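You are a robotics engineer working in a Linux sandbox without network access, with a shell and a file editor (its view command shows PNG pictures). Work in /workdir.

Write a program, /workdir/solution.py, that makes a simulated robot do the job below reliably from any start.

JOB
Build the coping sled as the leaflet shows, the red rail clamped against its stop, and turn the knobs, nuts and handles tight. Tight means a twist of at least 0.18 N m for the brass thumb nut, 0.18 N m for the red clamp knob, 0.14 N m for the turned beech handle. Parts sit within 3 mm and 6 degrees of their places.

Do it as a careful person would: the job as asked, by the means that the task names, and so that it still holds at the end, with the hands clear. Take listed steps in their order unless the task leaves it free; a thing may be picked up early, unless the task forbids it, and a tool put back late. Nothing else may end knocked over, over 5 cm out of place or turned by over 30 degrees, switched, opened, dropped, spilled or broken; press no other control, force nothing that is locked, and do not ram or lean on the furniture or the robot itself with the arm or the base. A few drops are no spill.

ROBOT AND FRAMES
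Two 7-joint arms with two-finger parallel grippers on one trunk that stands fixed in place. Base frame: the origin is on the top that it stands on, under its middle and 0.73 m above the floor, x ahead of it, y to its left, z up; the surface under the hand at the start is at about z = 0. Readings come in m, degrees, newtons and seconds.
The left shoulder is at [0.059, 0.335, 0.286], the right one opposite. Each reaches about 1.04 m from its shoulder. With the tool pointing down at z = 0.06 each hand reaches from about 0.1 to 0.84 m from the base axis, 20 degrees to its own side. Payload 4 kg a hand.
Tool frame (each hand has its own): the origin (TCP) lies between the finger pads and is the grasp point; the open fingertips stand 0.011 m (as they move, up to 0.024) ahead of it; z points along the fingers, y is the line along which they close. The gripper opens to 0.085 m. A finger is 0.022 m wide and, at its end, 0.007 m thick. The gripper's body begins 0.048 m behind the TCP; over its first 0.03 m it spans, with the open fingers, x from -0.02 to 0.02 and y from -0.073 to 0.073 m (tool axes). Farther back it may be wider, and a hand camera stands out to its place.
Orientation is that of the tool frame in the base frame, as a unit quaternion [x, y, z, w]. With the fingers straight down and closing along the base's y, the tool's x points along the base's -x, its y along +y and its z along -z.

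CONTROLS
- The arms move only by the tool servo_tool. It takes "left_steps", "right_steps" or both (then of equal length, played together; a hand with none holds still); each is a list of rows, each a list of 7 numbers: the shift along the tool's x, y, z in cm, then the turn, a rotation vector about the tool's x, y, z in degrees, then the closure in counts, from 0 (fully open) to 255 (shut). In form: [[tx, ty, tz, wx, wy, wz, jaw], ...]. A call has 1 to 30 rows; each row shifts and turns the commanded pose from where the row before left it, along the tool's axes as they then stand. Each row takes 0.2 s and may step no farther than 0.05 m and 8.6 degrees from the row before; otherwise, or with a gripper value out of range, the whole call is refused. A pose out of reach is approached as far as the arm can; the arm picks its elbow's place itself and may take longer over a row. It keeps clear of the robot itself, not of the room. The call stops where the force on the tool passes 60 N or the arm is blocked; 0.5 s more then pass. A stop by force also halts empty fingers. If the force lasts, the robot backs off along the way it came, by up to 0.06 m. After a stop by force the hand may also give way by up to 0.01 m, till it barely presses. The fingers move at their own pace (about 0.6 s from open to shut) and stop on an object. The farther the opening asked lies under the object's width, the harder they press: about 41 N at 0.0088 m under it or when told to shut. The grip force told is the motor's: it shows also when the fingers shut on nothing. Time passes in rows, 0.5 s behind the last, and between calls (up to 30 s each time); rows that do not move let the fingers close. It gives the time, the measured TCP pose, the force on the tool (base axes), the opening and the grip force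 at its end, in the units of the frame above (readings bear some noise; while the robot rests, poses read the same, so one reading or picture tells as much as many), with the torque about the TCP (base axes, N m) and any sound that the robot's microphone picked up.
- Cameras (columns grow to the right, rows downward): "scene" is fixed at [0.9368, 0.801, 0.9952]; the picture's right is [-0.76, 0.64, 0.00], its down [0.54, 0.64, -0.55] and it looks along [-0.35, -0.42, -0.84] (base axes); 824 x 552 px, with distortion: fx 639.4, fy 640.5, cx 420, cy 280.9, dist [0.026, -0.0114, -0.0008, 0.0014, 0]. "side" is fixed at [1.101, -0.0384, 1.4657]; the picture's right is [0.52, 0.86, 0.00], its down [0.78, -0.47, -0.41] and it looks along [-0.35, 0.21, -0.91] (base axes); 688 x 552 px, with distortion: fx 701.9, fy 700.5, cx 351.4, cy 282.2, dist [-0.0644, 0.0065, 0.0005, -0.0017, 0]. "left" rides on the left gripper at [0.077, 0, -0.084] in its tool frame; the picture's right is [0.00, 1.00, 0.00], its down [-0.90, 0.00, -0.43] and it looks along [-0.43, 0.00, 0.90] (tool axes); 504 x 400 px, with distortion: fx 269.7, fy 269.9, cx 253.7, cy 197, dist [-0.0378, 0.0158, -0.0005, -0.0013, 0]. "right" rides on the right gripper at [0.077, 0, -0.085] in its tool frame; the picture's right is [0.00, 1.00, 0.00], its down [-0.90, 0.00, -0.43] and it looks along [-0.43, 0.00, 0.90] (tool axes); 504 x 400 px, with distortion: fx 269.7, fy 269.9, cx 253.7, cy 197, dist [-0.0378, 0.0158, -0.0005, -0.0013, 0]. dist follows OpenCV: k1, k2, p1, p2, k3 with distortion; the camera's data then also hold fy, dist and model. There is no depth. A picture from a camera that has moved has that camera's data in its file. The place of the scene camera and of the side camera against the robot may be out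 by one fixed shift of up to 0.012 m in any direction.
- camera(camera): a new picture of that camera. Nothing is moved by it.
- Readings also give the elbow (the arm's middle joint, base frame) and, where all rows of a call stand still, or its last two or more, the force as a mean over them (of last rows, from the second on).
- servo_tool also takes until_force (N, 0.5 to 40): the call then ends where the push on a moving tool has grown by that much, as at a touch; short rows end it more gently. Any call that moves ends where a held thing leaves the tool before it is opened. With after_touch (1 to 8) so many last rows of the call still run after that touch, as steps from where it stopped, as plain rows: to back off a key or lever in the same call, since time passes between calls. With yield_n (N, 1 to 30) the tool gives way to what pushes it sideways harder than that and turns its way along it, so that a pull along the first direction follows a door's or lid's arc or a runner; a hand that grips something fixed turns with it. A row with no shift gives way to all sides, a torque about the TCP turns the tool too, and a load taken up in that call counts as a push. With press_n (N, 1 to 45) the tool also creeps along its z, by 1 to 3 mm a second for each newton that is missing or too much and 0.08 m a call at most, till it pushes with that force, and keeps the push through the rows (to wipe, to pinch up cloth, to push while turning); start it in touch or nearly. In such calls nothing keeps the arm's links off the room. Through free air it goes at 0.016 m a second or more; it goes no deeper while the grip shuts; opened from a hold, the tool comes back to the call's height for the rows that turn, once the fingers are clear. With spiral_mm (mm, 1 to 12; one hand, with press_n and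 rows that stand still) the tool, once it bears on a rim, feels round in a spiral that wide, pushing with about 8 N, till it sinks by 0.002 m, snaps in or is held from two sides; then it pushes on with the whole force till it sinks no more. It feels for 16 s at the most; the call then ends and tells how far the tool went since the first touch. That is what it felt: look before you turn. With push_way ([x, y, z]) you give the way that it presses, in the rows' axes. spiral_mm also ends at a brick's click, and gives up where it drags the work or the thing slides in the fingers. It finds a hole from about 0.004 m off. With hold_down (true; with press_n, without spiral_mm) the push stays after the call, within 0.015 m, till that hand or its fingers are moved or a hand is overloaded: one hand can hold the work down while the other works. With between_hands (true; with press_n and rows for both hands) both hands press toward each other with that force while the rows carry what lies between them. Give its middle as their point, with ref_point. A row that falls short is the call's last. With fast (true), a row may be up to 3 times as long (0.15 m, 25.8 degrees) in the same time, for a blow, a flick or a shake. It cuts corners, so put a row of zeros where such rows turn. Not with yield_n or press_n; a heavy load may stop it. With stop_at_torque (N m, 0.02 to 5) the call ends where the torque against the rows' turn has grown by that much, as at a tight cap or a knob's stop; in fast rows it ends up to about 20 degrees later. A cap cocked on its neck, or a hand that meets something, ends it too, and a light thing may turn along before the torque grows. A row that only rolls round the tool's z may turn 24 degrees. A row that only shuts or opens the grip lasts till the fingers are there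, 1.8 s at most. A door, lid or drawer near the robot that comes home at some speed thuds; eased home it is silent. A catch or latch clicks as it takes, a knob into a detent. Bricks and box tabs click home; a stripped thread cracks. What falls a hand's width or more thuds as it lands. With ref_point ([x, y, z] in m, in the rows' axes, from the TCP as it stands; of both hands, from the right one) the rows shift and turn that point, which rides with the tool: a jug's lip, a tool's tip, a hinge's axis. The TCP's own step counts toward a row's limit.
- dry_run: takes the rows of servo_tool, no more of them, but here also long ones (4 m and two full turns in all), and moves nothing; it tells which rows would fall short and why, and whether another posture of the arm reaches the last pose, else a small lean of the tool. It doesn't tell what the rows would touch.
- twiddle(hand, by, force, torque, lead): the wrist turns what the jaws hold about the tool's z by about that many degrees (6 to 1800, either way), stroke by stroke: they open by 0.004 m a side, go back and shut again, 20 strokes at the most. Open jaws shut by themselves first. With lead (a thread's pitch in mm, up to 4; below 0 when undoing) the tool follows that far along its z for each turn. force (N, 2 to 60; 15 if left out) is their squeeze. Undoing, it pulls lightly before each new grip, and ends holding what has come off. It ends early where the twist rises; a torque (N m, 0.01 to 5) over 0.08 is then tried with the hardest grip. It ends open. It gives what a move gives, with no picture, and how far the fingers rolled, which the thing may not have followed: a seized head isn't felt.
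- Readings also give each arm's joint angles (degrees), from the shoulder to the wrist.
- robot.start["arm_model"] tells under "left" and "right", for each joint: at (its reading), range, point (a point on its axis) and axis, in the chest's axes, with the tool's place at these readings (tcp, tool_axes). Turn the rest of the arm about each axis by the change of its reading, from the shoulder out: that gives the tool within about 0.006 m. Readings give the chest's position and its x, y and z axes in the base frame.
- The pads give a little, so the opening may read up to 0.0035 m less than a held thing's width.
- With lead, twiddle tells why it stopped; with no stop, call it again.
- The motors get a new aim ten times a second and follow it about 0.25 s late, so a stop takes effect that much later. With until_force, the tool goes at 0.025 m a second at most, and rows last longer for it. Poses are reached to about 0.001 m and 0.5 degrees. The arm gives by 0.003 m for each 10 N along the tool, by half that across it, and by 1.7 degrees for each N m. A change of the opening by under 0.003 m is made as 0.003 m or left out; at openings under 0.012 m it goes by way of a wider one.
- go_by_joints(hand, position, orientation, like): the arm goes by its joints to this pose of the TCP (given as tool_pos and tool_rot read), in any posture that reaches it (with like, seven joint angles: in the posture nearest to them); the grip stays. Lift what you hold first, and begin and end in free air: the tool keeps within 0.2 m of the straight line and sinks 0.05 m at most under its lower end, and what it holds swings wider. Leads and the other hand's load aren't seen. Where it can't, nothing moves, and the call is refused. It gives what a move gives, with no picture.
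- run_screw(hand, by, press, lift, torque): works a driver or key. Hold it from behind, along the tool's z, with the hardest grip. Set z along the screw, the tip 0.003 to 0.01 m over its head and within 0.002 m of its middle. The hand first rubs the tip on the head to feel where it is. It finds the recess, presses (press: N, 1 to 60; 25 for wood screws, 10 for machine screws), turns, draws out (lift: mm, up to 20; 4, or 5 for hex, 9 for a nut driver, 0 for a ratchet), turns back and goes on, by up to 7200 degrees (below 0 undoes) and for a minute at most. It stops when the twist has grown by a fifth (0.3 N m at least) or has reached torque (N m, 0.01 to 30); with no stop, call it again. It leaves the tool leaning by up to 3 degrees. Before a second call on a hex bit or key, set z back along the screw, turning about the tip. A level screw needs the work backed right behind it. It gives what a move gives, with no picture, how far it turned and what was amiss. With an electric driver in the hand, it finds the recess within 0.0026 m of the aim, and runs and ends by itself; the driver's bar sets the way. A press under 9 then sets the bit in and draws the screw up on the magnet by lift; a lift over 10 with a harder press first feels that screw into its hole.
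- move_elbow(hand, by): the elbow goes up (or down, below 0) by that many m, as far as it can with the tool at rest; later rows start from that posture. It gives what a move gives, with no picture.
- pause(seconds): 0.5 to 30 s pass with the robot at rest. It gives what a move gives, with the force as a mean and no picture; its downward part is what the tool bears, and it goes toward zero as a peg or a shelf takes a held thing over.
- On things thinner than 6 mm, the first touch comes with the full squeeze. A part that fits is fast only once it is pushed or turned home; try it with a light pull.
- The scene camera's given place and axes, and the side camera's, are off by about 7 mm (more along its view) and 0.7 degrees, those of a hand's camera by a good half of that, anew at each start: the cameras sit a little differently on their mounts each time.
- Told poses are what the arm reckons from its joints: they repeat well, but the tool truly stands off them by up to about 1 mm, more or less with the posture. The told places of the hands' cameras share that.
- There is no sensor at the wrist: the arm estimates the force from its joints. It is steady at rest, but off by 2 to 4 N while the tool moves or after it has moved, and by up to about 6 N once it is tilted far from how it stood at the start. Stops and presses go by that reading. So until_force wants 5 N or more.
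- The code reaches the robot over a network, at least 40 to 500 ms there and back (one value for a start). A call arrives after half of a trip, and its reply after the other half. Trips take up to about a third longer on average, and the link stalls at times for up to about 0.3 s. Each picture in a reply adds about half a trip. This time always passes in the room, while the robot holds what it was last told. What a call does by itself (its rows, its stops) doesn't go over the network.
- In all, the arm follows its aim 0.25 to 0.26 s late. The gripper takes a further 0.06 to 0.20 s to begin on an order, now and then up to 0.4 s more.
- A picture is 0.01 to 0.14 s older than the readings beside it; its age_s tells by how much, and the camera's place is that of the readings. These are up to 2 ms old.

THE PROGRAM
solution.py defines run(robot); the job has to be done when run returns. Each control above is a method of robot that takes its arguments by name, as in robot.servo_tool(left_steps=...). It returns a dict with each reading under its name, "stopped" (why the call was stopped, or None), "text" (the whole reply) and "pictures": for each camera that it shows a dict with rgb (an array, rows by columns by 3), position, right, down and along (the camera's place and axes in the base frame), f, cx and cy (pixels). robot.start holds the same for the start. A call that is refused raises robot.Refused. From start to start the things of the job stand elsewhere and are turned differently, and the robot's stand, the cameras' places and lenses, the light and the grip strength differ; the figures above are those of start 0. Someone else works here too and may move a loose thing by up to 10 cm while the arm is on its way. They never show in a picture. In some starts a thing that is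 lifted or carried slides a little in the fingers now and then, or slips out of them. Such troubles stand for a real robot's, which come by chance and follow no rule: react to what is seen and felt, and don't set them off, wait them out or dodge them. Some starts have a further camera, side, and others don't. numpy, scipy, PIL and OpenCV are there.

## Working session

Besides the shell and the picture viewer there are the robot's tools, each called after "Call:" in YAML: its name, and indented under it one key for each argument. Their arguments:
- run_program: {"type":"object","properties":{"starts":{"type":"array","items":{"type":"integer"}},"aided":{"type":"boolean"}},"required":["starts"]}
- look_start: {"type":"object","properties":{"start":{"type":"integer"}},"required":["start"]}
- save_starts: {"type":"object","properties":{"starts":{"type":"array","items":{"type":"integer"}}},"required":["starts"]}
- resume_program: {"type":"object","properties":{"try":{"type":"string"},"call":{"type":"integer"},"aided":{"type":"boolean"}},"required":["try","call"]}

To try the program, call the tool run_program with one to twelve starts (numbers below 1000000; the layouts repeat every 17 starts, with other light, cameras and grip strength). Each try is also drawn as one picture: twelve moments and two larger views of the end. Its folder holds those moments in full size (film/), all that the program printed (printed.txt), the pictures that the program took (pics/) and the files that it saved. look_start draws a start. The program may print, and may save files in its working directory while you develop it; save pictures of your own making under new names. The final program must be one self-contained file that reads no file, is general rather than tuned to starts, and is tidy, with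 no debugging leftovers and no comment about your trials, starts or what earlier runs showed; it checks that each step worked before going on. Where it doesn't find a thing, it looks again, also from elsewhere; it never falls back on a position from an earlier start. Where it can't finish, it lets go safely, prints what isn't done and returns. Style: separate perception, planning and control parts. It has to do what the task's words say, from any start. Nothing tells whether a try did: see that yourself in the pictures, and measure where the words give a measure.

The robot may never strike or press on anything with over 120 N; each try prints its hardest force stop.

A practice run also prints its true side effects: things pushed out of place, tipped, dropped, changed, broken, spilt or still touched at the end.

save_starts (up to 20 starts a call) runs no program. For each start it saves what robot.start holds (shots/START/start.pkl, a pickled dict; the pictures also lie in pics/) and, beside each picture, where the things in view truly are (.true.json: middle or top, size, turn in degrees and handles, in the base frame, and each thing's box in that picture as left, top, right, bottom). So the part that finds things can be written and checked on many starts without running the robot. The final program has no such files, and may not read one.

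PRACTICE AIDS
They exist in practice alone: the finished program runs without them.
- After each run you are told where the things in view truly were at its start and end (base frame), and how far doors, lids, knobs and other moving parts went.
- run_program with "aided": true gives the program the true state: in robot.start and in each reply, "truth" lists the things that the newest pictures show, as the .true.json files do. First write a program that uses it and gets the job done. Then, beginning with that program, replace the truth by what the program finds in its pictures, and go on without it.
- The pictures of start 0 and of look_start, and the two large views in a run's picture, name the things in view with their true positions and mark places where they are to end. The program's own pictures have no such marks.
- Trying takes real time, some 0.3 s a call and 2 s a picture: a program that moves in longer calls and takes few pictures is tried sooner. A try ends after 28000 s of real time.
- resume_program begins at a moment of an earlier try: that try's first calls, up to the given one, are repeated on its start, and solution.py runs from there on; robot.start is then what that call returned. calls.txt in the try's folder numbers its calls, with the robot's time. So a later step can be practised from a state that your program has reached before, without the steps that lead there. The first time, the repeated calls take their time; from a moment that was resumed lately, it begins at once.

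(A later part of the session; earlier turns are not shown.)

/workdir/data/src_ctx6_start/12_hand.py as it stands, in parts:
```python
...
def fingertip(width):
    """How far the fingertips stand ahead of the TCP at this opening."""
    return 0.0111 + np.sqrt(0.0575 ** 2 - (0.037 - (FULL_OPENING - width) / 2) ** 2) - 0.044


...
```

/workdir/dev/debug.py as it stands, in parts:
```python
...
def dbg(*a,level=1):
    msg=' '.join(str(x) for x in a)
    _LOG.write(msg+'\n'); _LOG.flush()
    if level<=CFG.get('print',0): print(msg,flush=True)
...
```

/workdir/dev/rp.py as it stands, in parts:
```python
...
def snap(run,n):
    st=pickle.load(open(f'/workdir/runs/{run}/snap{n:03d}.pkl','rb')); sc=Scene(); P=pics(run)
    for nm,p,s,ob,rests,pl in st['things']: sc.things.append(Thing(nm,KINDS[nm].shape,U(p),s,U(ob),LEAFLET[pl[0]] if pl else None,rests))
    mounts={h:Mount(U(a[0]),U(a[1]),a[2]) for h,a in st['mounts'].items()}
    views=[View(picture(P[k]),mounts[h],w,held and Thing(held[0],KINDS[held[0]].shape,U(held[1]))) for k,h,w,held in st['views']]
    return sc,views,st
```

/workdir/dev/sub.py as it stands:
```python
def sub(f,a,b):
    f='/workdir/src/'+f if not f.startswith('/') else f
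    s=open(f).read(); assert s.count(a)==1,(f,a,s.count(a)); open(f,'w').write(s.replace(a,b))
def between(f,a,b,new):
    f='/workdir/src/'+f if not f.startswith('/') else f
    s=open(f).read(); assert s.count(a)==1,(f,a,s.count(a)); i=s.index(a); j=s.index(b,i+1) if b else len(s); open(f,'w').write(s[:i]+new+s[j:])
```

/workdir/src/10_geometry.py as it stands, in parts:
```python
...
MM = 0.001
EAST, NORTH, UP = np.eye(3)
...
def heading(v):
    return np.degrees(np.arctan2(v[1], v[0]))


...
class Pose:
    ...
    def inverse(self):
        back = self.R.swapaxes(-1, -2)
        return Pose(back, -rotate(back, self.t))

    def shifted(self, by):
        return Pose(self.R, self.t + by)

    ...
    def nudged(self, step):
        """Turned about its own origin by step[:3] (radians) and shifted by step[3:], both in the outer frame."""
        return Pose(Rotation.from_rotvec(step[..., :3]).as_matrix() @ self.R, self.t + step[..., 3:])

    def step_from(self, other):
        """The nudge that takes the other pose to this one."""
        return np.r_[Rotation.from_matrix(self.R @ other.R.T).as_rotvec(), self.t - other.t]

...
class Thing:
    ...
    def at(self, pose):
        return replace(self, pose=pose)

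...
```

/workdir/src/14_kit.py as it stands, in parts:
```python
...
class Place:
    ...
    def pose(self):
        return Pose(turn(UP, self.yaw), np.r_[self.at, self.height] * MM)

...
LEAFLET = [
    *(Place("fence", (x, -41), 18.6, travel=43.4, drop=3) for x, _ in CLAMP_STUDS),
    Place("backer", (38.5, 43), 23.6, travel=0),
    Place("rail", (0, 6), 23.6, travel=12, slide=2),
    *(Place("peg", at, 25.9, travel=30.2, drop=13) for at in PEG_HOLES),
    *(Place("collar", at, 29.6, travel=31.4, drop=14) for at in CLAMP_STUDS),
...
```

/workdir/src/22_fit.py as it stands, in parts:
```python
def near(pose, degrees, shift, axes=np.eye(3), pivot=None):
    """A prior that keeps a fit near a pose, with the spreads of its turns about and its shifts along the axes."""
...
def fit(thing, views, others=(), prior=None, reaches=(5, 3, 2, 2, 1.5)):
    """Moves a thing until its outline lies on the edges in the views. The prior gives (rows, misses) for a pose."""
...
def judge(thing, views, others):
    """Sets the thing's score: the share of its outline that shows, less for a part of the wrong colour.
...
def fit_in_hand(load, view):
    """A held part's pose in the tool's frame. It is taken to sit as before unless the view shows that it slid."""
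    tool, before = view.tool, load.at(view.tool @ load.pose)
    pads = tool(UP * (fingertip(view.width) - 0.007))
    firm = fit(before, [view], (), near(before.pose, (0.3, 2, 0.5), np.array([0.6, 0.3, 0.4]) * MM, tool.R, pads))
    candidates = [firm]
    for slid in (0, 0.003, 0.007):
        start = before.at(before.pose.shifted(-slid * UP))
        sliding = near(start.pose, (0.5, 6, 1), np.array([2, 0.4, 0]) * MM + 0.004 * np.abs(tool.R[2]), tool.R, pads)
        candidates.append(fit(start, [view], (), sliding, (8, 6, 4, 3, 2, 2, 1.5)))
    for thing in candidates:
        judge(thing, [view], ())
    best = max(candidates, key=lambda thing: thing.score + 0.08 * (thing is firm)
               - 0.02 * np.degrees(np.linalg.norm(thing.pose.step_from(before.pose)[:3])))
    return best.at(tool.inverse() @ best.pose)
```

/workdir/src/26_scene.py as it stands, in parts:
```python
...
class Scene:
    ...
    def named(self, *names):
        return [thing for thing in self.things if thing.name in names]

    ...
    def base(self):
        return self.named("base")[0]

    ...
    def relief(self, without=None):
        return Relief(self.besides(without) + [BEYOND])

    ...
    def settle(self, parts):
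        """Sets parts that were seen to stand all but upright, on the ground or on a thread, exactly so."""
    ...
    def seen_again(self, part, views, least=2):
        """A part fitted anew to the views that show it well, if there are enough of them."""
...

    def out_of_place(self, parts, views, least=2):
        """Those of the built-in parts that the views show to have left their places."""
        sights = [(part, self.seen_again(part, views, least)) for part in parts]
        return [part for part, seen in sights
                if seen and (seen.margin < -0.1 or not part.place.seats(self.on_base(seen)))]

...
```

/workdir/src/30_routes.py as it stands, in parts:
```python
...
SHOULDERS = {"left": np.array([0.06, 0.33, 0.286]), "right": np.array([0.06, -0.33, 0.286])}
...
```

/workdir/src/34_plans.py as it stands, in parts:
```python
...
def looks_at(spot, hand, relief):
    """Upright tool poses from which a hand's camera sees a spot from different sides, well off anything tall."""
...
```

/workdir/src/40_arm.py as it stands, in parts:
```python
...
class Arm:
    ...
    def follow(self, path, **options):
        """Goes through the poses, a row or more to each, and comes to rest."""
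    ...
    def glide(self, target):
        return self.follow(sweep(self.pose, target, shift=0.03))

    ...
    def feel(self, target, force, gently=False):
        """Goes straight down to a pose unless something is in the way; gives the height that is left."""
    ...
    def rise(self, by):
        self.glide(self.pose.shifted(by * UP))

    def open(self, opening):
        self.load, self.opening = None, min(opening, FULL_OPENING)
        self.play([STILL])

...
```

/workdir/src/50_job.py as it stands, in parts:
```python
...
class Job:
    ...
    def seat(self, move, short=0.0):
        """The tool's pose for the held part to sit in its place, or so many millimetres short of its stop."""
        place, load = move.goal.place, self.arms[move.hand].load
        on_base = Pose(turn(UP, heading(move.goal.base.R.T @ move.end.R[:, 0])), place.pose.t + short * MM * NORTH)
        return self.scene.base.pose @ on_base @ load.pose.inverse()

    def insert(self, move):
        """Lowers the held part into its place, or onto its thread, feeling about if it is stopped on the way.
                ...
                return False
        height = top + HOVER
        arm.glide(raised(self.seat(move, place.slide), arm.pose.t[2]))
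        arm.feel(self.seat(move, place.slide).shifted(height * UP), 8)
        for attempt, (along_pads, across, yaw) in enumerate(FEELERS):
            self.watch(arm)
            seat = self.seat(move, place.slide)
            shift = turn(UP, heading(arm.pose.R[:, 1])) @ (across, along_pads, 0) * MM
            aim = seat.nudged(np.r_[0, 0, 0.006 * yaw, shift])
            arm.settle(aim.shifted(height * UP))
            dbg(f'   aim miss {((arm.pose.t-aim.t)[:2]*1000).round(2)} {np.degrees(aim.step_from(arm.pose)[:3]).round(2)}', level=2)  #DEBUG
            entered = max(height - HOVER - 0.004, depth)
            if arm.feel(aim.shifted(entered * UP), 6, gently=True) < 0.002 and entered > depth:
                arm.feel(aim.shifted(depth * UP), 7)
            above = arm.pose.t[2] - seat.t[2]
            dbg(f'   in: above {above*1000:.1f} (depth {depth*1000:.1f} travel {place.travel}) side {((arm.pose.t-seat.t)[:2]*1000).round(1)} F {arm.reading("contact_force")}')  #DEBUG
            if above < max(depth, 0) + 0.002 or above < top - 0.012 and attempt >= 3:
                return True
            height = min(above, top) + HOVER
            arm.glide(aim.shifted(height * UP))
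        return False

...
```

View /workdir/dev/o.png

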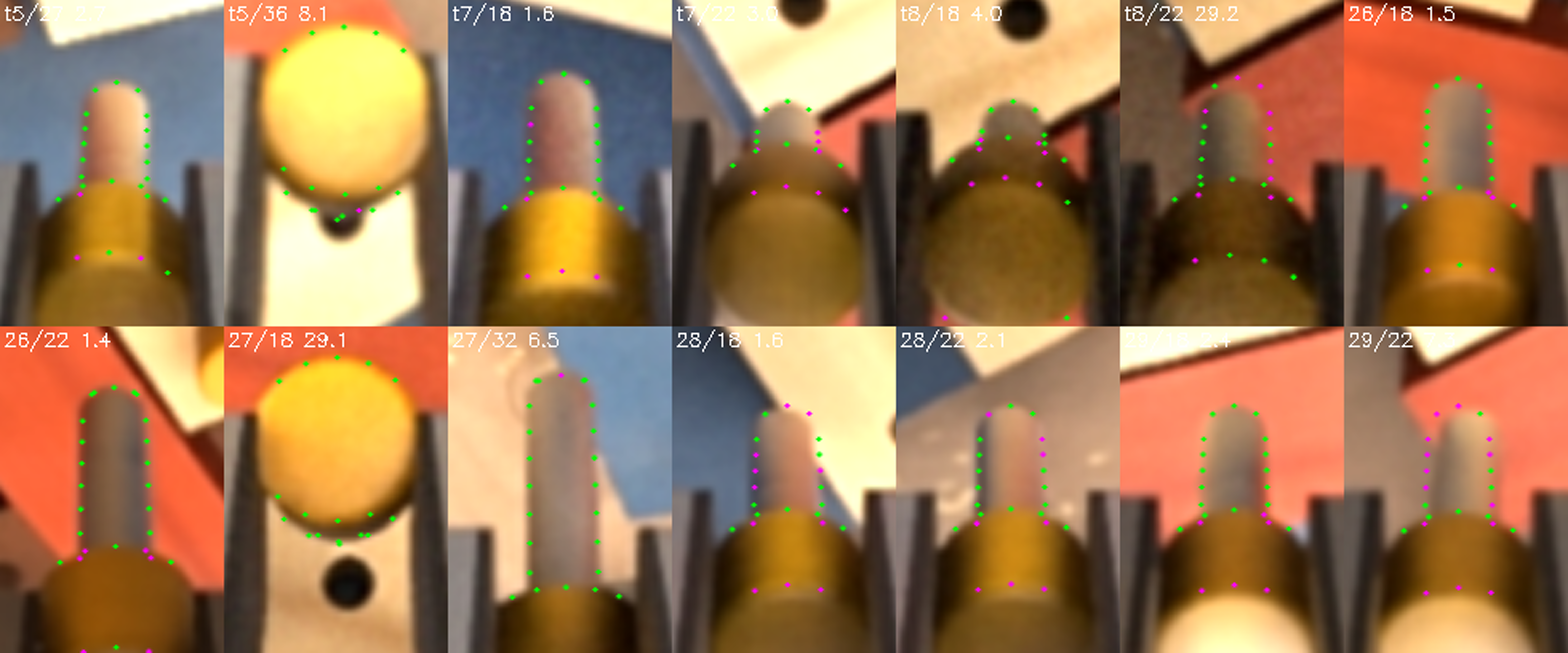

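```bash
cd /workdir; export OMP_NUM_THREADS=1 OPENBLAS_NUM_THREADS=1; cd dev; cat > p2.py <<'E'
from rp import *
def firmfit(load,view,sx):
    tool, before = view.tool, load.at(view.tool @ load.pose)
    pads = tool(UP * (fingertip(view.width) - 0.007))
    f=fit(before, [view], (), near(before.pose, (sx, 2, 0.5), np.array([0.6, 0.3, 0.4]) * MM, tool.R, pads))
    judge(f,[view],()); s=(tool.inverse()@f.pose).step_from(load.pose)
    return f.score,np.degrees(s[0])
res=collections.defaultdict(list)
for run in ('017_start7','017_start8','018_start26','018_start27','018_start28','018_start29'):
    log=open(f'../runs/{run}/log.txt').read()
    for m in re.finditer(r'w(\d+) base.*held ([\d.]+) \[([^\]]*)\] \[([^\]]*)\]',log):
        n=int(m.group(1))
        sc,vs,st=snap(run,n); v=vs[0]; load=v.held
        d=np.r_[np.radians(np.array(m.group(4).split(),float)),np.array(m.group(3).split(),float)/1000]
        load=load.at(load.pose.nudged(-d)); v.held=load
        o=[firmfit(load,v,s) for s in (0.3,1.5,3)]
        res[load.name].append([o[1][1],o[2][1],o[1][0]-o[0][0],o[2][0]-o[0][0]])
        if load.name=='peg' and abs(o[2][1])>0.6: print(run,n,np.round(o,2).tolist())
for k,v in res.items(): v=np.array(v); print(k,len(v),'rms turn',np.sqrt((v[:,:2]**2).mean(0)).round(2),'max',np.abs(v[:,:2]).max(0).round(1),'gain',v[:,2:].mean(0).round(3))
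E
python3 p2.py
```

```text
017_start7 19 [[0.37, 0.05], [0.41, 0.67], [0.43, 0.96]]
017_start8 22 [[0.35, 0.04], [0.41, 0.77], [0.43, 1.22]]
017_start8 23 [[0.37, 0.03], [0.48, 1.03], [0.53, 1.61]]
017_start8 24 [[0.37, 0.02], [0.4, 0.45], [0.4, 0.96]]
017_start8 30 [[0.3, -0.02], [0.32, -0.43], [0.33, -1.08]]
018_start26 22 [[0.4, 0.05], [0.41, 0.51], [0.41, 0.69]]
018_start27 21 [[0.45, -0.0], [0.5, -0.17], [0.5, -0.75]]
018_start27 25 [[0.13, 0.01], [0.15, 0.52], [0.26, 3.03]]
018_start28 18 [[0.3, 0.02], [0.34, 0.7], [0.36, 1.24]]
018_start28 19 [[0.29, 0.04], [0.38, 0.93], [0.41, 1.44]]
018_start28 22 [[0.37, 0.04], [0.4, 0.64], [0.41, 0.88]]
018_start29 22 [[0.38, -0.02], [0.41, -0.73], [0.49, -1.92]]
018_start29 23 [[0.34, -0.02], [0.49, -1.31], [0.56, -2.17]]
fence 24 rms turn [0.13 0.24] max [0.4 0.7] gain [0.001 0.002]
backer 16 rms turn [0.2  0.29] max [0.5 0.7] gain [0.    0.002]
rail 12 rms turn [0.07 0.14] max [0.1 0.2] gain [0.001 0.001]
peg 38 rms turn [0.44 0.91] max [1.3 3. ] gain [0.02  0.032]
collar 24 rms turn [0.03 0.1 ] max [0.1 0.3] gain [0.    0.001]
bar 12 rms turn [0.11 0.35] max [0.2 0.8] gain [0.    0.002]
knob 32 rms turn [0.32 0.6 ] max [0.8 1.4] gain [0.009 0.014]
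pillar 24 rms turn [0.2  0.38] max [0.5 1. ] gain [0.007 0.01 ]
visor 13 rms turn [0.11 0.19] max [0.3 0.5] gain [0.002 0.002]
washer 24 rms turn [0.04 0.15] max [0.1 0.2] gain [0.    0.001]
nut 27 rms turn [0.05 0.18] max [0.1 0.3] gain [-0.  0.]
handle 31 rms turn [0.26 0.42] max [0.6 0.9] gain [0.011 0.014]
```

```bash
cd /workdir; export OMP_NUM_THREADS=1 OPENBLAS_NUM_THREADS=1; python3 - <<'E'
import sys; sys.path.insert(0,'/workdir/dev')
from sub import *
sub('22_fit.py','''    firm = fit(before, [view], (), near(before.pose, (0.3, 2, 0.5), np.array([0.6, 0.3, 0.4]) * MM, tool.R, pads))
''','''    askew = 2.5 if load.name == "peg" else 0.7  # a peg's short head doesn't make it stand square between the pads
    firm = fit(before, [view], (), near(before.pose, (askew, 2, 0.5), np.array([0.6, 0.3, 0.4]) * MM, tool.R, pads))
''')
sub('22_fit.py','''near(start.pose, (0.5, 6, 1), np''','''near(start.pose, (askew, 6, 1), np''')
sub('26_scene.py','''    def out_of_place(self''','''    def backer_miss(self, place, view):
        """How far a view shows the backer's hole for a peg to stand aside of the base's hole, if it does."""
        seen = place.name == "peg" and self.seen_again(self.named("backer")[0], [view], 1)
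        if not seen or seen.score < 0.6:
            return None
        misses = seen.pose(np.outer((-21, 21), NORTH) * MM) - self.base.pose(place.pose.t)
        return min(misses * (1, 1, 0), key=np.linalg.norm)

    def out_of_place(self''')
sub('50_job.py','''            aim = seat.nudged(np.r_[0, 0, 0.006 * yaw, shift])
            arm.settle(aim.shifted(height * UP))
''','''            entry = aim = seat.nudged(np.r_[0, 0, 0.006 * yaw, shift])
            miss = self.scene.backer_miss(place, arm.view)
            if miss is not None and height > top - 0.004:
                entry = aim.shifted(miss)
            elif miss is not None:  # the peg is in the backer and has taken it along
                entry = aim = seat.shifted((arm.pose.t - seat.t) * (1, 1, 0) - miss)
            arm.settle(entry.shifted(height * UP))
            if miss is not None: dbg('   backer miss', (miss*1000).round(1), level=2)  #DEBUG
''')
sub('50_job.py','''            if arm.feel(aim.shifted(entered * UP), 6, gently=True)''','''            if arm.feel(entry.shifted(entered * UP), 6, gently=True)''')
sub('50_job.py','''            arm.glide(aim.shifted(height * UP))
''','''            arm.rise(height - above)
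''')
E
sed -n '/def insert/,/def screw/p' src/50_job.py | grep -v DEBUG; grep -n "def rise" -A2 src/40_arm.py; grep -n "\.rise(" src/*.py
```

```text
    def insert(self, move):
        """Lowers the held part into its place, or onto its thread, feeling about if it is stopped on the way.
        Tells whether it is in, or so far in that it finds its own way once it is let go of."""
        arm, place = self.arms[move.hand], move.goal.place
        top = place.travel * MM
        depth = top - 0.0025 if place.pitch else move.drop or -0.001
        self.hover(arm, self.seat(move, place.slide))
        if not self.watch(arm):
            self.look_round(self.scene.base.pose.t)
            self.hover(arm, self.seat(move, place.slide))
            if not self.watch(arm):
                return False
        height = top + HOVER
        arm.glide(raised(self.seat(move, place.slide), arm.pose.t[2]))
        arm.feel(self.seat(move, place.slide).shifted(height * UP), 8)
        for attempt, (along_pads, across, yaw) in enumerate(FEELERS):
            self.watch(arm)
            seat = self.seat(move, place.slide)
            shift = turn(UP, heading(arm.pose.R[:, 1])) @ (across, along_pads, 0) * MM
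            entry = aim = seat.nudged(np.r_[0, 0, 0.006 * yaw, shift])
            miss = self.scene.backer_miss(place, arm.view)
            if miss is not None and height > top - 0.004:
                entry = aim.shifted(miss)
            elif miss is not None:  # the peg is in the backer and has taken it along
                entry = aim = seat.shifted((arm.pose.t - seat.t) * (1, 1, 0) - miss)
            arm.settle(entry.shifted(height * UP))
            entered = max(height - HOVER - 0.004, depth)
            if arm.feel(entry.shifted(entered * UP), 6, gently=True) < 0.002 and entered > depth:
                arm.feel(aim.shifted(depth * UP), 7)
            above = arm.pose.t[2] - seat.t[2]
            if above < max(depth, 0) + 0.002 or above < top - 0.012 and attempt >= 3:
                return True
            height = min(above, top) + HOVER
            arm.rise(height - above)
        return False

    def screw(self, move, turns):
125:    def rise(self, by):
126-        self.glide(self.pose.shifted(by * UP))
127-
src/50_job.py:195:            arm.rise(height - above)
```

```bash
cd /workdir; export OMP_NUM_THREADS=1 OPENBLAS_NUM_THREADS=1; python3 - <<'E'
import sys; sys.path.insert(0,'/workdir/dev')
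from sub import *
sub('50_job.py','''            arm.rise(height - above)
''','''            arm.glide(aim.shifted(height * UP))
''')
sub('40_arm.py','''    def rise(self, by):
        self.glide(self.pose.shifted(by * UP))

''','')
E
cd dev; cat > p9.py <<'E'
from rp import *
for n in (19,23,24,25):
    sc,vs,st=snap('018_start29',n); sc.follow(vs,0.04); m=sc.backer_miss(LEAFLET[4 if n<20 else 5],vs[0]); print(n,m if m is None else (sc.base.pose.R.T@m*1000).round(1), sc.backer_miss(LEAFLET[6],vs[0]))
R=sc.relief()
for spot in ((0.3,0.58),(0.3,-0.24),(0.56,0.17),(0.75,0.7),(0.74,0.1),(0.7,-0.3),(0.75,0.0)):
    print(spot,{h:[(*p.t[:2].round(2).tolist(),round(heading(p.R[:,0]))) for p in looks_at(np.array(spot),h,R)] for h in SHOULDERS})
E
python3 p9.py; cd ..; python3 build.py dev
```

```text
19 [ 0.5  0.  -0. ] None
23 [0.3 0.3 0. ] None
24 [-1.6 -0.1 -0. ] None
25 [-2.1  0.7 -0. ] None
(0.3, 0.58) {'left': [(0.44, 0.62, 90), (0.45, 0.58, 0), (0.44, 0.54, -90), (0.45, 0.58, 180)], 'right': []}
(0.3, -0.24) {'left': [(0.34, -0.2, 90), (0.31, -0.24, 0), (0.3, -0.28, -90), (0.33, -0.24, 180)], 'right': [(0.3, -0.2, 90), (0.31, -0.24, 0), (0.3, -0.28, -90), (0.23, -0.24, 180)]}
(0.56, 0.17) {'left': [(0.56, 0.21, 90), (0.57, 0.17, 0), (0.56, 0.13, -90)], 'right': [(0.48, 0.21, 90), (0.53, 0.17, 0), (0.56, 0.13, -90), (0.53, 0.17, 180)]}
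(0.75, 0.7) {'left': [(0.62, 0.74, 90), (0.63, 0.7, 0), (0.66, 0.66, -90), (0.63, 0.7, 180)], 'right': []}
(0.74, 0.1) {'left': [(0.66, 0.14, 90), (0.67, 0.1, 0), (0.66, 0.06, -90)], 'right': [(0.56, 0.14, 90), (0.59, 0.1, 0), (0.62, 0.06, -90), (0.59, 0.1, 180)]}
(0.7, -0.3) {'left': [], 'right': [(0.66, -0.26, 90), (0.67, -0.3, 0), (0.66, -0.34, -90)]}
(0.75, 0.0) {'left': [(0.66, 0.04, 90), (0.67, 0.0, 0), (0.64, -0.04, -90), (0.67, -0.0, 180)], 'right': [(0.64, 0.04, 90), (0.67, 0.0, 0), (0.66, -0.04, -90), (0.67, -0.0, 180)]}
2442 lines
```

```bash
cd /workdir; ls; wc -l src/*.py; cat dev/cfg.json; ls runs | tail -12
```

```text
build.py
data
dev
pics
runs
shots
solution.py
src
start0
    18 src/00_head.py
   368 src/10_geometry.py
    41 src/12_hand.py
   175 src/14_kit.py
   238 src/20_camera.py
   170 src/22_fit.py
   230 src/24_search.py
   214 src/26_scene.py
    90 src/30_routes.py
   148 src/32_grips.py
   101 src/34_plans.py
   163 src/40_arm.py
   329 src/50_job.py
  2285 total
{"print":0,"stop":99,"limit":2600}
016_start1
016_start2
016_start3
016_start4
017_start5
017_start6
017_start7
017_start8
018_start26
018_start27
018_start28
018_start29
```

```bash
cd /workdir; cat src/50_job.py
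```

```text
# ======================================================================================================================
# The job
# ======================================================================================================================

SURVEY = {  # x, y and the camera's side, for upright looks from 0.21 m up that cover the bench ahead of the leaflet
    "right": [(0.47, -0.03, 90), (0.62, -0.03, 90), (0.60, -0.10, 0), (0.46, -0.12, 0), (0.47, -0.2, -90),
              (0.62, -0.2, -90)],
    "left": [(0.47, 0.62, 90), (0.64, 0.62, 90), (0.66, 0.52, 0), (0.48, 0.52, 0), (0.47, 0.44, -90),
             (0.64, 0.44, -90), (0.55, 0.15, -90), (0.60, 0.19, 0), (0.55, 0.25, 90)],
}
BACK_CORNERS = {"left": (0.3, 0.58), "right": (0.3, -0.24)}
PARKED = {"left": pointing_down((0.5, 0.64, 0.24), 30), "right": pointing_down((0.5, -0.45, 0.24), -15)}
HOVER = 0.004  # over the top of a stud
FEELERS = [  # where a part is aimed, try by try: mm along the pads, mm across them and thirds of a degree
    (0, 0, 0), (0, 0, 0), (1, 0, 0), (-1, 0, 0), (0, 1, 1), (0, -1, -1), (2, 0, -1), (-2, 0, 1)]
PATIENCE = 900  # seconds that may be spent on one place
STROKE = 240  # degrees: whole lobes of a knob, and little enough for the swinging elbow to stay over the leaflet


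class Job:
    def __init__(self, robot):
        self.scene = Scene()
        self.arms = {hand: Arm(robot, hand) for hand in SHOULDERS}
        self.tightened = set()  # places

    @property
    def clock(self):
        return max(arm.reply["clock"] for arm in self.arms.values())

    def hover(self, arm, target):
        """Takes a hand over a tool pose, with the other hand out of the way."""
        for other in self.arms.values():
            if other is not arm and not other.parked:
                self.fly(other, PARKED[other.hand])
                other.parked = True
        arm.parked = False
        self.fly(arm, target)

    def fly(self, arm, target):
        path = flight(arm.hand, arm.pose, target, arm.roll, self.scene.relief(), arm.load)
        if path.t[0, 2] - arm.pose.t[2] > 0.005:
            arm.glide(path[0])
        arm.follow(path[1:])
        arm.lift_elbow()
        miss = path[-1].step_from(arm.pose)
        dbg(f'   fly {arm.hand} rows {len(path.t)} z {path.t[:,2].max():.3f} miss {np.linalg.norm(miss[3:])*1000:.1f} {np.degrees(np.linalg.norm(miss[:3])):.1f} j {arm.reading("joint angles").round()[3:]}', level=2)  #DEBUG
        if np.linalg.norm(miss[3:]) > 0.012 or np.linalg.norm(miss[:3]) > 0.05:
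            dbg(f'   FLY MISS {np.linalg.norm(miss[3:])*1000:.1f} {np.degrees(np.linalg.norm(miss[:3])):.1f} j {arm.reading("joint angles").round()}', arm.reply["text"][-300:])  #DEBUG
            arm.follow(route(arm.hand, arm.pose, path[-1], arm.roll))

    def views_from(self, arm, poses):
        views = []
        if not arm.load:
            arm.opening = FULL_OPENING
        for pose in poses:
            self.hover(arm, pose)
            views.append(arm.look())
        return views

    def survey(self, attempt):
        """Views of the whole bench, from other spots at each attempt; beside the leaflet too, once that is found."""
        views, shift = [], turn(UP, 100 * attempt)[:2, 0] * 0.02 * bool(attempt)
        for hand, looks in SURVEY.items():
            poses = [pointing_down((x + shift[0], y + shift[1], 0.21), yaw) for x, y, yaw in looks]
            if self.scene.named("leaflet"):
                poses = looks_at(BACK_CORNERS[hand] + shift, hand, self.scene.relief()) + poses
            views += self.views_from(self.arms[hand], poses)
        return views

    def look_round(self, spot):
        """Looks at a spot from several sides and brings the scene up to date there."""
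        holding = [arm for arm in self.arms.values() if arm.load]
        looks = {arm: looks_at(spot, arm.hand, self.scene.relief()) for arm in holding or self.arms.values()}
        arm = max(looks, key=lambda arm: len(looks[arm]) - 0.5 * arm.parked)
        views = self.views_from(arm, looks[arm])
        area = [np.clip(spot[k] + np.array([-0.2, 0.2]), *BENCH_AREA[k]) for k in (0, 1)]
        self.scene.review(views, area, arm.load)
        dbg_views('round', views, self.scene.things)  #DEBUG
        dbg('   looked round', spot.round(3), 'missing', self.scene.missing(arm.load))  #DEBUG

    def look_everywhere(self, attempt):
        views = self.survey(attempt)
        self.scene.review(views, BENCH_AREA)
        dbg_views('survey', views, self.scene.things)  #DEBUG
        dbg('   surveyed, missing', self.scene.missing())  #DEBUG

    def watch(self, arm, part=None, prior=resting):
        """One look from where the hand is, at the base, at a part and at what the hand holds."""
        view = arm.look()
        before = [self.scene.base.pose, part and part.pose, arm.load and arm.load.pose]  #DEBUG
        if arm.load:
            view.held = arm.load = fit_in_hand(arm.load, view)
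        as_thought = self.scene.follow([view], 0.04, part, prior)
        arm.stand_by(view)
        dbg_watch(self.scene, arm, view, part, before)  #DEBUG
        return as_thought

    def take(self, move):
        """Takes hold of a part; tells whether it lay as the move was planned for."""
        arm, part = self.arms[move.hand], move.part
        planned, start = part.pose, part.pose.inverse() @ move.start
        arm.opening = min(move.width + 2 * move.take_gap, FULL_OPENING)
        self.hover(arm, move.start @ move.grip)
        if not self.watch(arm, part):
            raise Mishap(f"the {part.name} or the base isn't where it was", planned.t)
        self.scene.settle([part])
        if not same_pose(part.kind, part.pose, planned, 0.002, 4):
            return False
        target = part.pose @ start @ move.grip
        arm.glide(raised(target, arm.pose.t[2]))
        if arm.feel(target, 8) > 0.003:
            raise Mishap(f"something is in the way of the {part.name}", part.pose.t)
        arm.settle(target)
        if not arm.shut_on(move.width):
            dbg('   width', arm.width, move.width)  #DEBUG
            arm.open(move.width + 2 * move.take_gap)
            raise Mishap(f"the {part.name} isn't gripped", part.pose.t)
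        held = arm.pose.inverse() @ part.pose @ start
        dbg(f'   gripped w {arm.width*1000:.1f}/{move.width*1000:.1f} F {arm.reading("grasp_force")} off {((held.t-move.grip.inverse().t)*1000).round(1)}', level=2)  #DEBUG
        arm.load = part.at(Pose(move.grip.R.T, held.t * (1, 0, 1) + move.grip.inverse().t * NORTH))
        self.scene.things.remove(part)
        return True

    def let_go(self, move):
        """Opens the hand and lifts it away; gives the part, where it was left."""
        arm = self.arms[move.hand]
        part = arm.load.at(arm.pose @ arm.load.pose)
        arm.open(move.width + 2 * move.leave_gap)
        self.scene.things.append(part)
        self.fly(arm, arm.pose)
        return part

    def rest(self, move):
        """Sets the held part down on free ground."""
        arm = self.arms[move.hand]
        self.hover(arm, move.end @ move.grip)
        self.watch(arm)
        target = move.end.shifted((move.drop or -0.001) * UP) @ arm.load.pose.inverse()
        arm.glide(raised(target, arm.pose.t[2]))
        arm.feel(target.shifted(0.006 * UP), 6)
        arm.feel(target, 5, gently=True)
        part = self.let_go(move)
        part.pose, part.rests = move.end, part.rests + 1
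        if not self.watch(arm, part) or part.pose.tilt > 10:
            self.look_round(move.end.t)
        self.scene.settle([part])

    def put_back(self, move):
        self.rest(replace(move, end=move.start, leave_gap=move.take_gap, drop=0))

    def seat(self, move, short=0.0):
        """The tool's pose for the held part to sit in its place, or so many millimetres short of its stop."""
        place, load = move.goal.place, self.arms[move.hand].load
        on_base = Pose(turn(UP, heading(move.goal.base.R.T @ move.end.R[:, 0])), place.pose.t + short * MM * NORTH)
        return self.scene.base.pose @ on_base @ load.pose.inverse()

    def insert(self, move):
        """Lowers the held part into its place, or onto its thread, feeling about if it is stopped on the way.
        Tells whether it is in, or so far in that it finds its own way once it is let go of."""
        arm, place = self.arms[move.hand], move.goal.place
        top = place.travel * MM
        depth = top - 0.0025 if place.pitch else move.drop or -0.001
        self.hover(arm, self.seat(move, place.slide))
        if not self.watch(arm):
            self.look_round(self.scene.base.pose.t)
            self.hover(arm, self.seat(move, place.slide))
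            if not self.watch(arm):
                return False
        height = top + HOVER
        arm.glide(raised(self.seat(move, place.slide), arm.pose.t[2]))
        arm.feel(self.seat(move, place.slide).shifted(height * UP), 8)
        for attempt, (along_pads, across, yaw) in enumerate(FEELERS):
            self.watch(arm)
            seat = self.seat(move, place.slide)
            shift = turn(UP, heading(arm.pose.R[:, 1])) @ (across, along_pads, 0) * MM
            entry = aim = seat.nudged(np.r_[0, 0, 0.006 * yaw, shift])
            miss = self.scene.backer_miss(place, arm.view)
            if miss is not None and height > top - 0.004:
                entry = aim.shifted(miss)
            elif miss is not None:  # the peg is in the backer and has taken it along
                entry = aim = seat.shifted((arm.pose.t - seat.t) * (1, 1, 0) - miss)
            arm.settle(entry.shifted(height * UP))
            if miss is not None: dbg('   backer miss', (miss*1000).round(1), level=2)  #DEBUG
            dbg(f'   aim miss {((arm.pose.t-aim.t)[:2]*1000).round(2)} {np.degrees(aim.step_from(arm.pose)[:3]).round(2)}', level=2)  #DEBUG
            entered = max(height - HOVER - 0.004, depth)
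            if arm.feel(entry.shifted(entered * UP), 6, gently=True) < 0.002 and entered > depth:
                arm.feel(aim.shifted(depth * UP), 7)
            above = arm.pose.t[2] - seat.t[2]
            dbg(f'   in: above {above*1000:.1f} (depth {depth*1000:.1f} travel {place.travel}) side {((arm.pose.t-seat.t)[:2]*1000).round(1)} F {arm.reading("contact_force")}')  #DEBUG
            if above < max(depth, 0) + 0.002 or above < top - 0.012 and attempt >= 3:
                return True
            height = min(above, top) + HOVER
            arm.glide(aim.shifted(height * UP))
        return False

    def screw(self, move, turns):
        """Screws the held part down by strokes, of which about so many turns are to go, and tightens it.
        It is taken as tight after two signs of that in a row, or three if they come early."""
        arm, place = self.arms[move.hand], move.goal.place
        arm.lift_elbow(0.05)
        start, low, idle = arm.pose, self.seat(move).t[2], [arm.twist]
        to_go, rolled, resists, signs = 360 * turns, 0, False, 0
        dbg(f'   screw from j7 {arm.roll} above {(start.t[2]-low)*1000:.1f} to go {to_go:.0f}', level=2)  #DEBUG
        for _ in range(int(to_go / STROKE) + 12):
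            tightening = resists
            stopped = not tightening and arm.stroke(STROKE / 2 - rolled, place.pitch * MM)
            sign = tightening and arm.tighten(np.median(idle))
            turned = wrap(heading(start.R.T @ arm.pose.R[:, 0])) - rolled
            to_go, rolled, signs = to_go - turned, rolled + turned, sign and signs + sign
            dbg(f'   stroke t={arm.reply["clock"]} to go {to_go:.0f} above {(arm.pose.t[2]-low)*1000:.1f} side {((arm.pose.t-start.t)[:2]*1000).round(1)} F {arm.reading("contact_force")} Tz {arm.twist} j7 {arm.roll} w {arm.width} elbow z {arm.reading("elbow")[2]:.2f} stop {stopped}', level=2)  #DEBUG
            if signs >= (2 if to_go < 150 else 3):
                dbg(f'   tight with {to_go:.0f} deg to go, above {(arm.pose.t[2]-low)*1000:.1f}')  #DEBUG
                self.tightened.add(place)
                arm.play([along(-LEAN / 2)])
                return
            resists = sign if tightening else stopped or to_go < 90
            back = 60 * round((rolled + STROKE / 2) / 60)
            arm.regrip(max(low - arm.pose.t[2], 0.001) if stopped or sign else LEAN, back, move.width)
            rolled -= back
            idle.append(arm.twist)
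        if to_go < -720:
            print(f"Not sure: a {place.name} has had all its turns, but doesn't feel tight.")
            self.tightened.add(place)

    def leave_in_place(self, move):
        """Lets go of the held part at its place and looks at how it sits there."""
        arm, place, scene = self.arms[move.hand], move.goal.place, self.scene
        part = self.let_go(move)
        left = scene.on_base(part)
        caught = place not in self.tightened if place.pitch else left.t[2] - place.pose.t[2] > move.drop + 0.002
        part.on_base = place.upright(left, place.pose.t[2])
        seen = self.watch(arm, part, placed)
        dbg(f'   left {part.name} seen {seen} {part.score:.2f} caught {caught} misses {np.round(place.misses(scene.on_base(part)),1)}')  #DEBUG
        redone = any(LEAFLET.index(other.place) > LEAFLET.index(place) for other in scene.built)
        blocks = [other for other in scene.unsecured if other.kind.form == "block"]
        if caught or redone or not seen or not scene.part_at(place) or scene.out_of_place(blocks, [arm.view], 1):
            self.look_round(part.pose.t)

    def advance(self, place):
        """Makes one move toward filling a place; tells whether there was any to make."""
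        scene, part = self.scene, self.scene.part_at(place)
        if part and place.seats(scene.on_base(part)) and (place in self.tightened or not place.pitch):
            part.place, part.on_base = place, scene.on_base(part)
            return True
        self.tightened.discard(place)
        move = plan_hold(part, place, scene) if part else plan(place, scene)
        if not move:
            return False
        dbg_move(self, move)  #DEBUG
        arm = self.arms[move.hand]
        if not self.take(move):
            return True
        if not move.goal.place:
            self.rest(move)
        elif part or self.insert(move):
            if place.pitch:
                left = place.misses(scene.on_base(part))[1] / place.pitch if part else place.turns
                self.screw(move, np.clip(left, 0, place.turns))
                dbg_after_screw(self, move)  #DEBUG
            if place.slide:
                arm.glide(self.seat(move, -1.2).shifted(0.0005 * UP))
            self.leave_in_place(move)
        else:
            self.put_back(move)
        return True

    def build(self):
        """Finds the kit, then fills the places in the leaflet's order as far as that works."""
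        if not any(self.scene.learn(self.survey(attempt)) for attempt in range(3)):
            return
        dbg('learnt; missing', self.scene.missing())  #DEBUG
        spent, surveys = collections.Counter(), collections.Counter()
        while self.scene.open_places:
            place, began = self.scene.open_places[0], self.clock
            if not spent[place] and not dbg_step(self, place): break  #DEBUG
            if self.clock > CFG.get('limit', 1e9): break  #DEBUG
            if spent[place] > PATIENCE or surveys[place] > 3:
                break
            try:
                if not self.advance(place):
                    dbg('   NO PLAN')  #DEBUG
                    surveys[place] += 1
                    self.look_everywhere(surveys[place])
            except Mishap as mishap:
                print(f"Looking again: {mishap}.")
                dbg(f"   MISHAP {mishap}")  #DEBUG
                self.lift_hands()
                self.look_round(mishap.spot)
            spent[place] += self.clock - began
        self.inspect()

    def inspect(self):
        """Looks the sled over from several sides and tells of parts that have left their places."""
        arm, built = self.arms["left"], self.scene.built
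        views = self.views_from(arm, looks_at(self.scene.base.pose.t, arm.hand, self.scene.relief()))
        self.scene.follow(views, 0.12)
        dbg_final(self.scene, views, built)  #DEBUG
        for part in self.scene.out_of_place(built, views):
            print(f"Not sure: a {part.name} doesn't show in its place.")

    def lift_hands(self):
        for arm in self.arms.values():
            if arm.pose.t[2] < 0.11:
                self.fly(arm, arm.pose)

    def finish(self):
        """Sets down whatever is still held, takes the hands clear and tells what isn't done."""
        for arm in self.arms.values():
            if arm.load:
                arm.load = None
                arm.feel(arm.pose.shifted(-arm.pose.t[2] * UP), 6)
                arm.open(arm.width + 0.008)
        self.lift_hands()
        for arm in self.arms.values():
            self.fly(arm, PARKED[arm.hand])
        undone = ", ".join(place.name for place in self.scene.open_places)
        print(f"Not built in: {undone}." if undone else "The sled is built.")


def run(robot):
    job = Job(robot)
    try:
        job.build()
    except Exception as error:  # a refused move or the like; the hands still have to let go and get clear
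        print(f"Stopping: {error!r}")
        import traceback; traceback.print_exc(file=sys.stdout)  #DEBUG
    job.finish()
```

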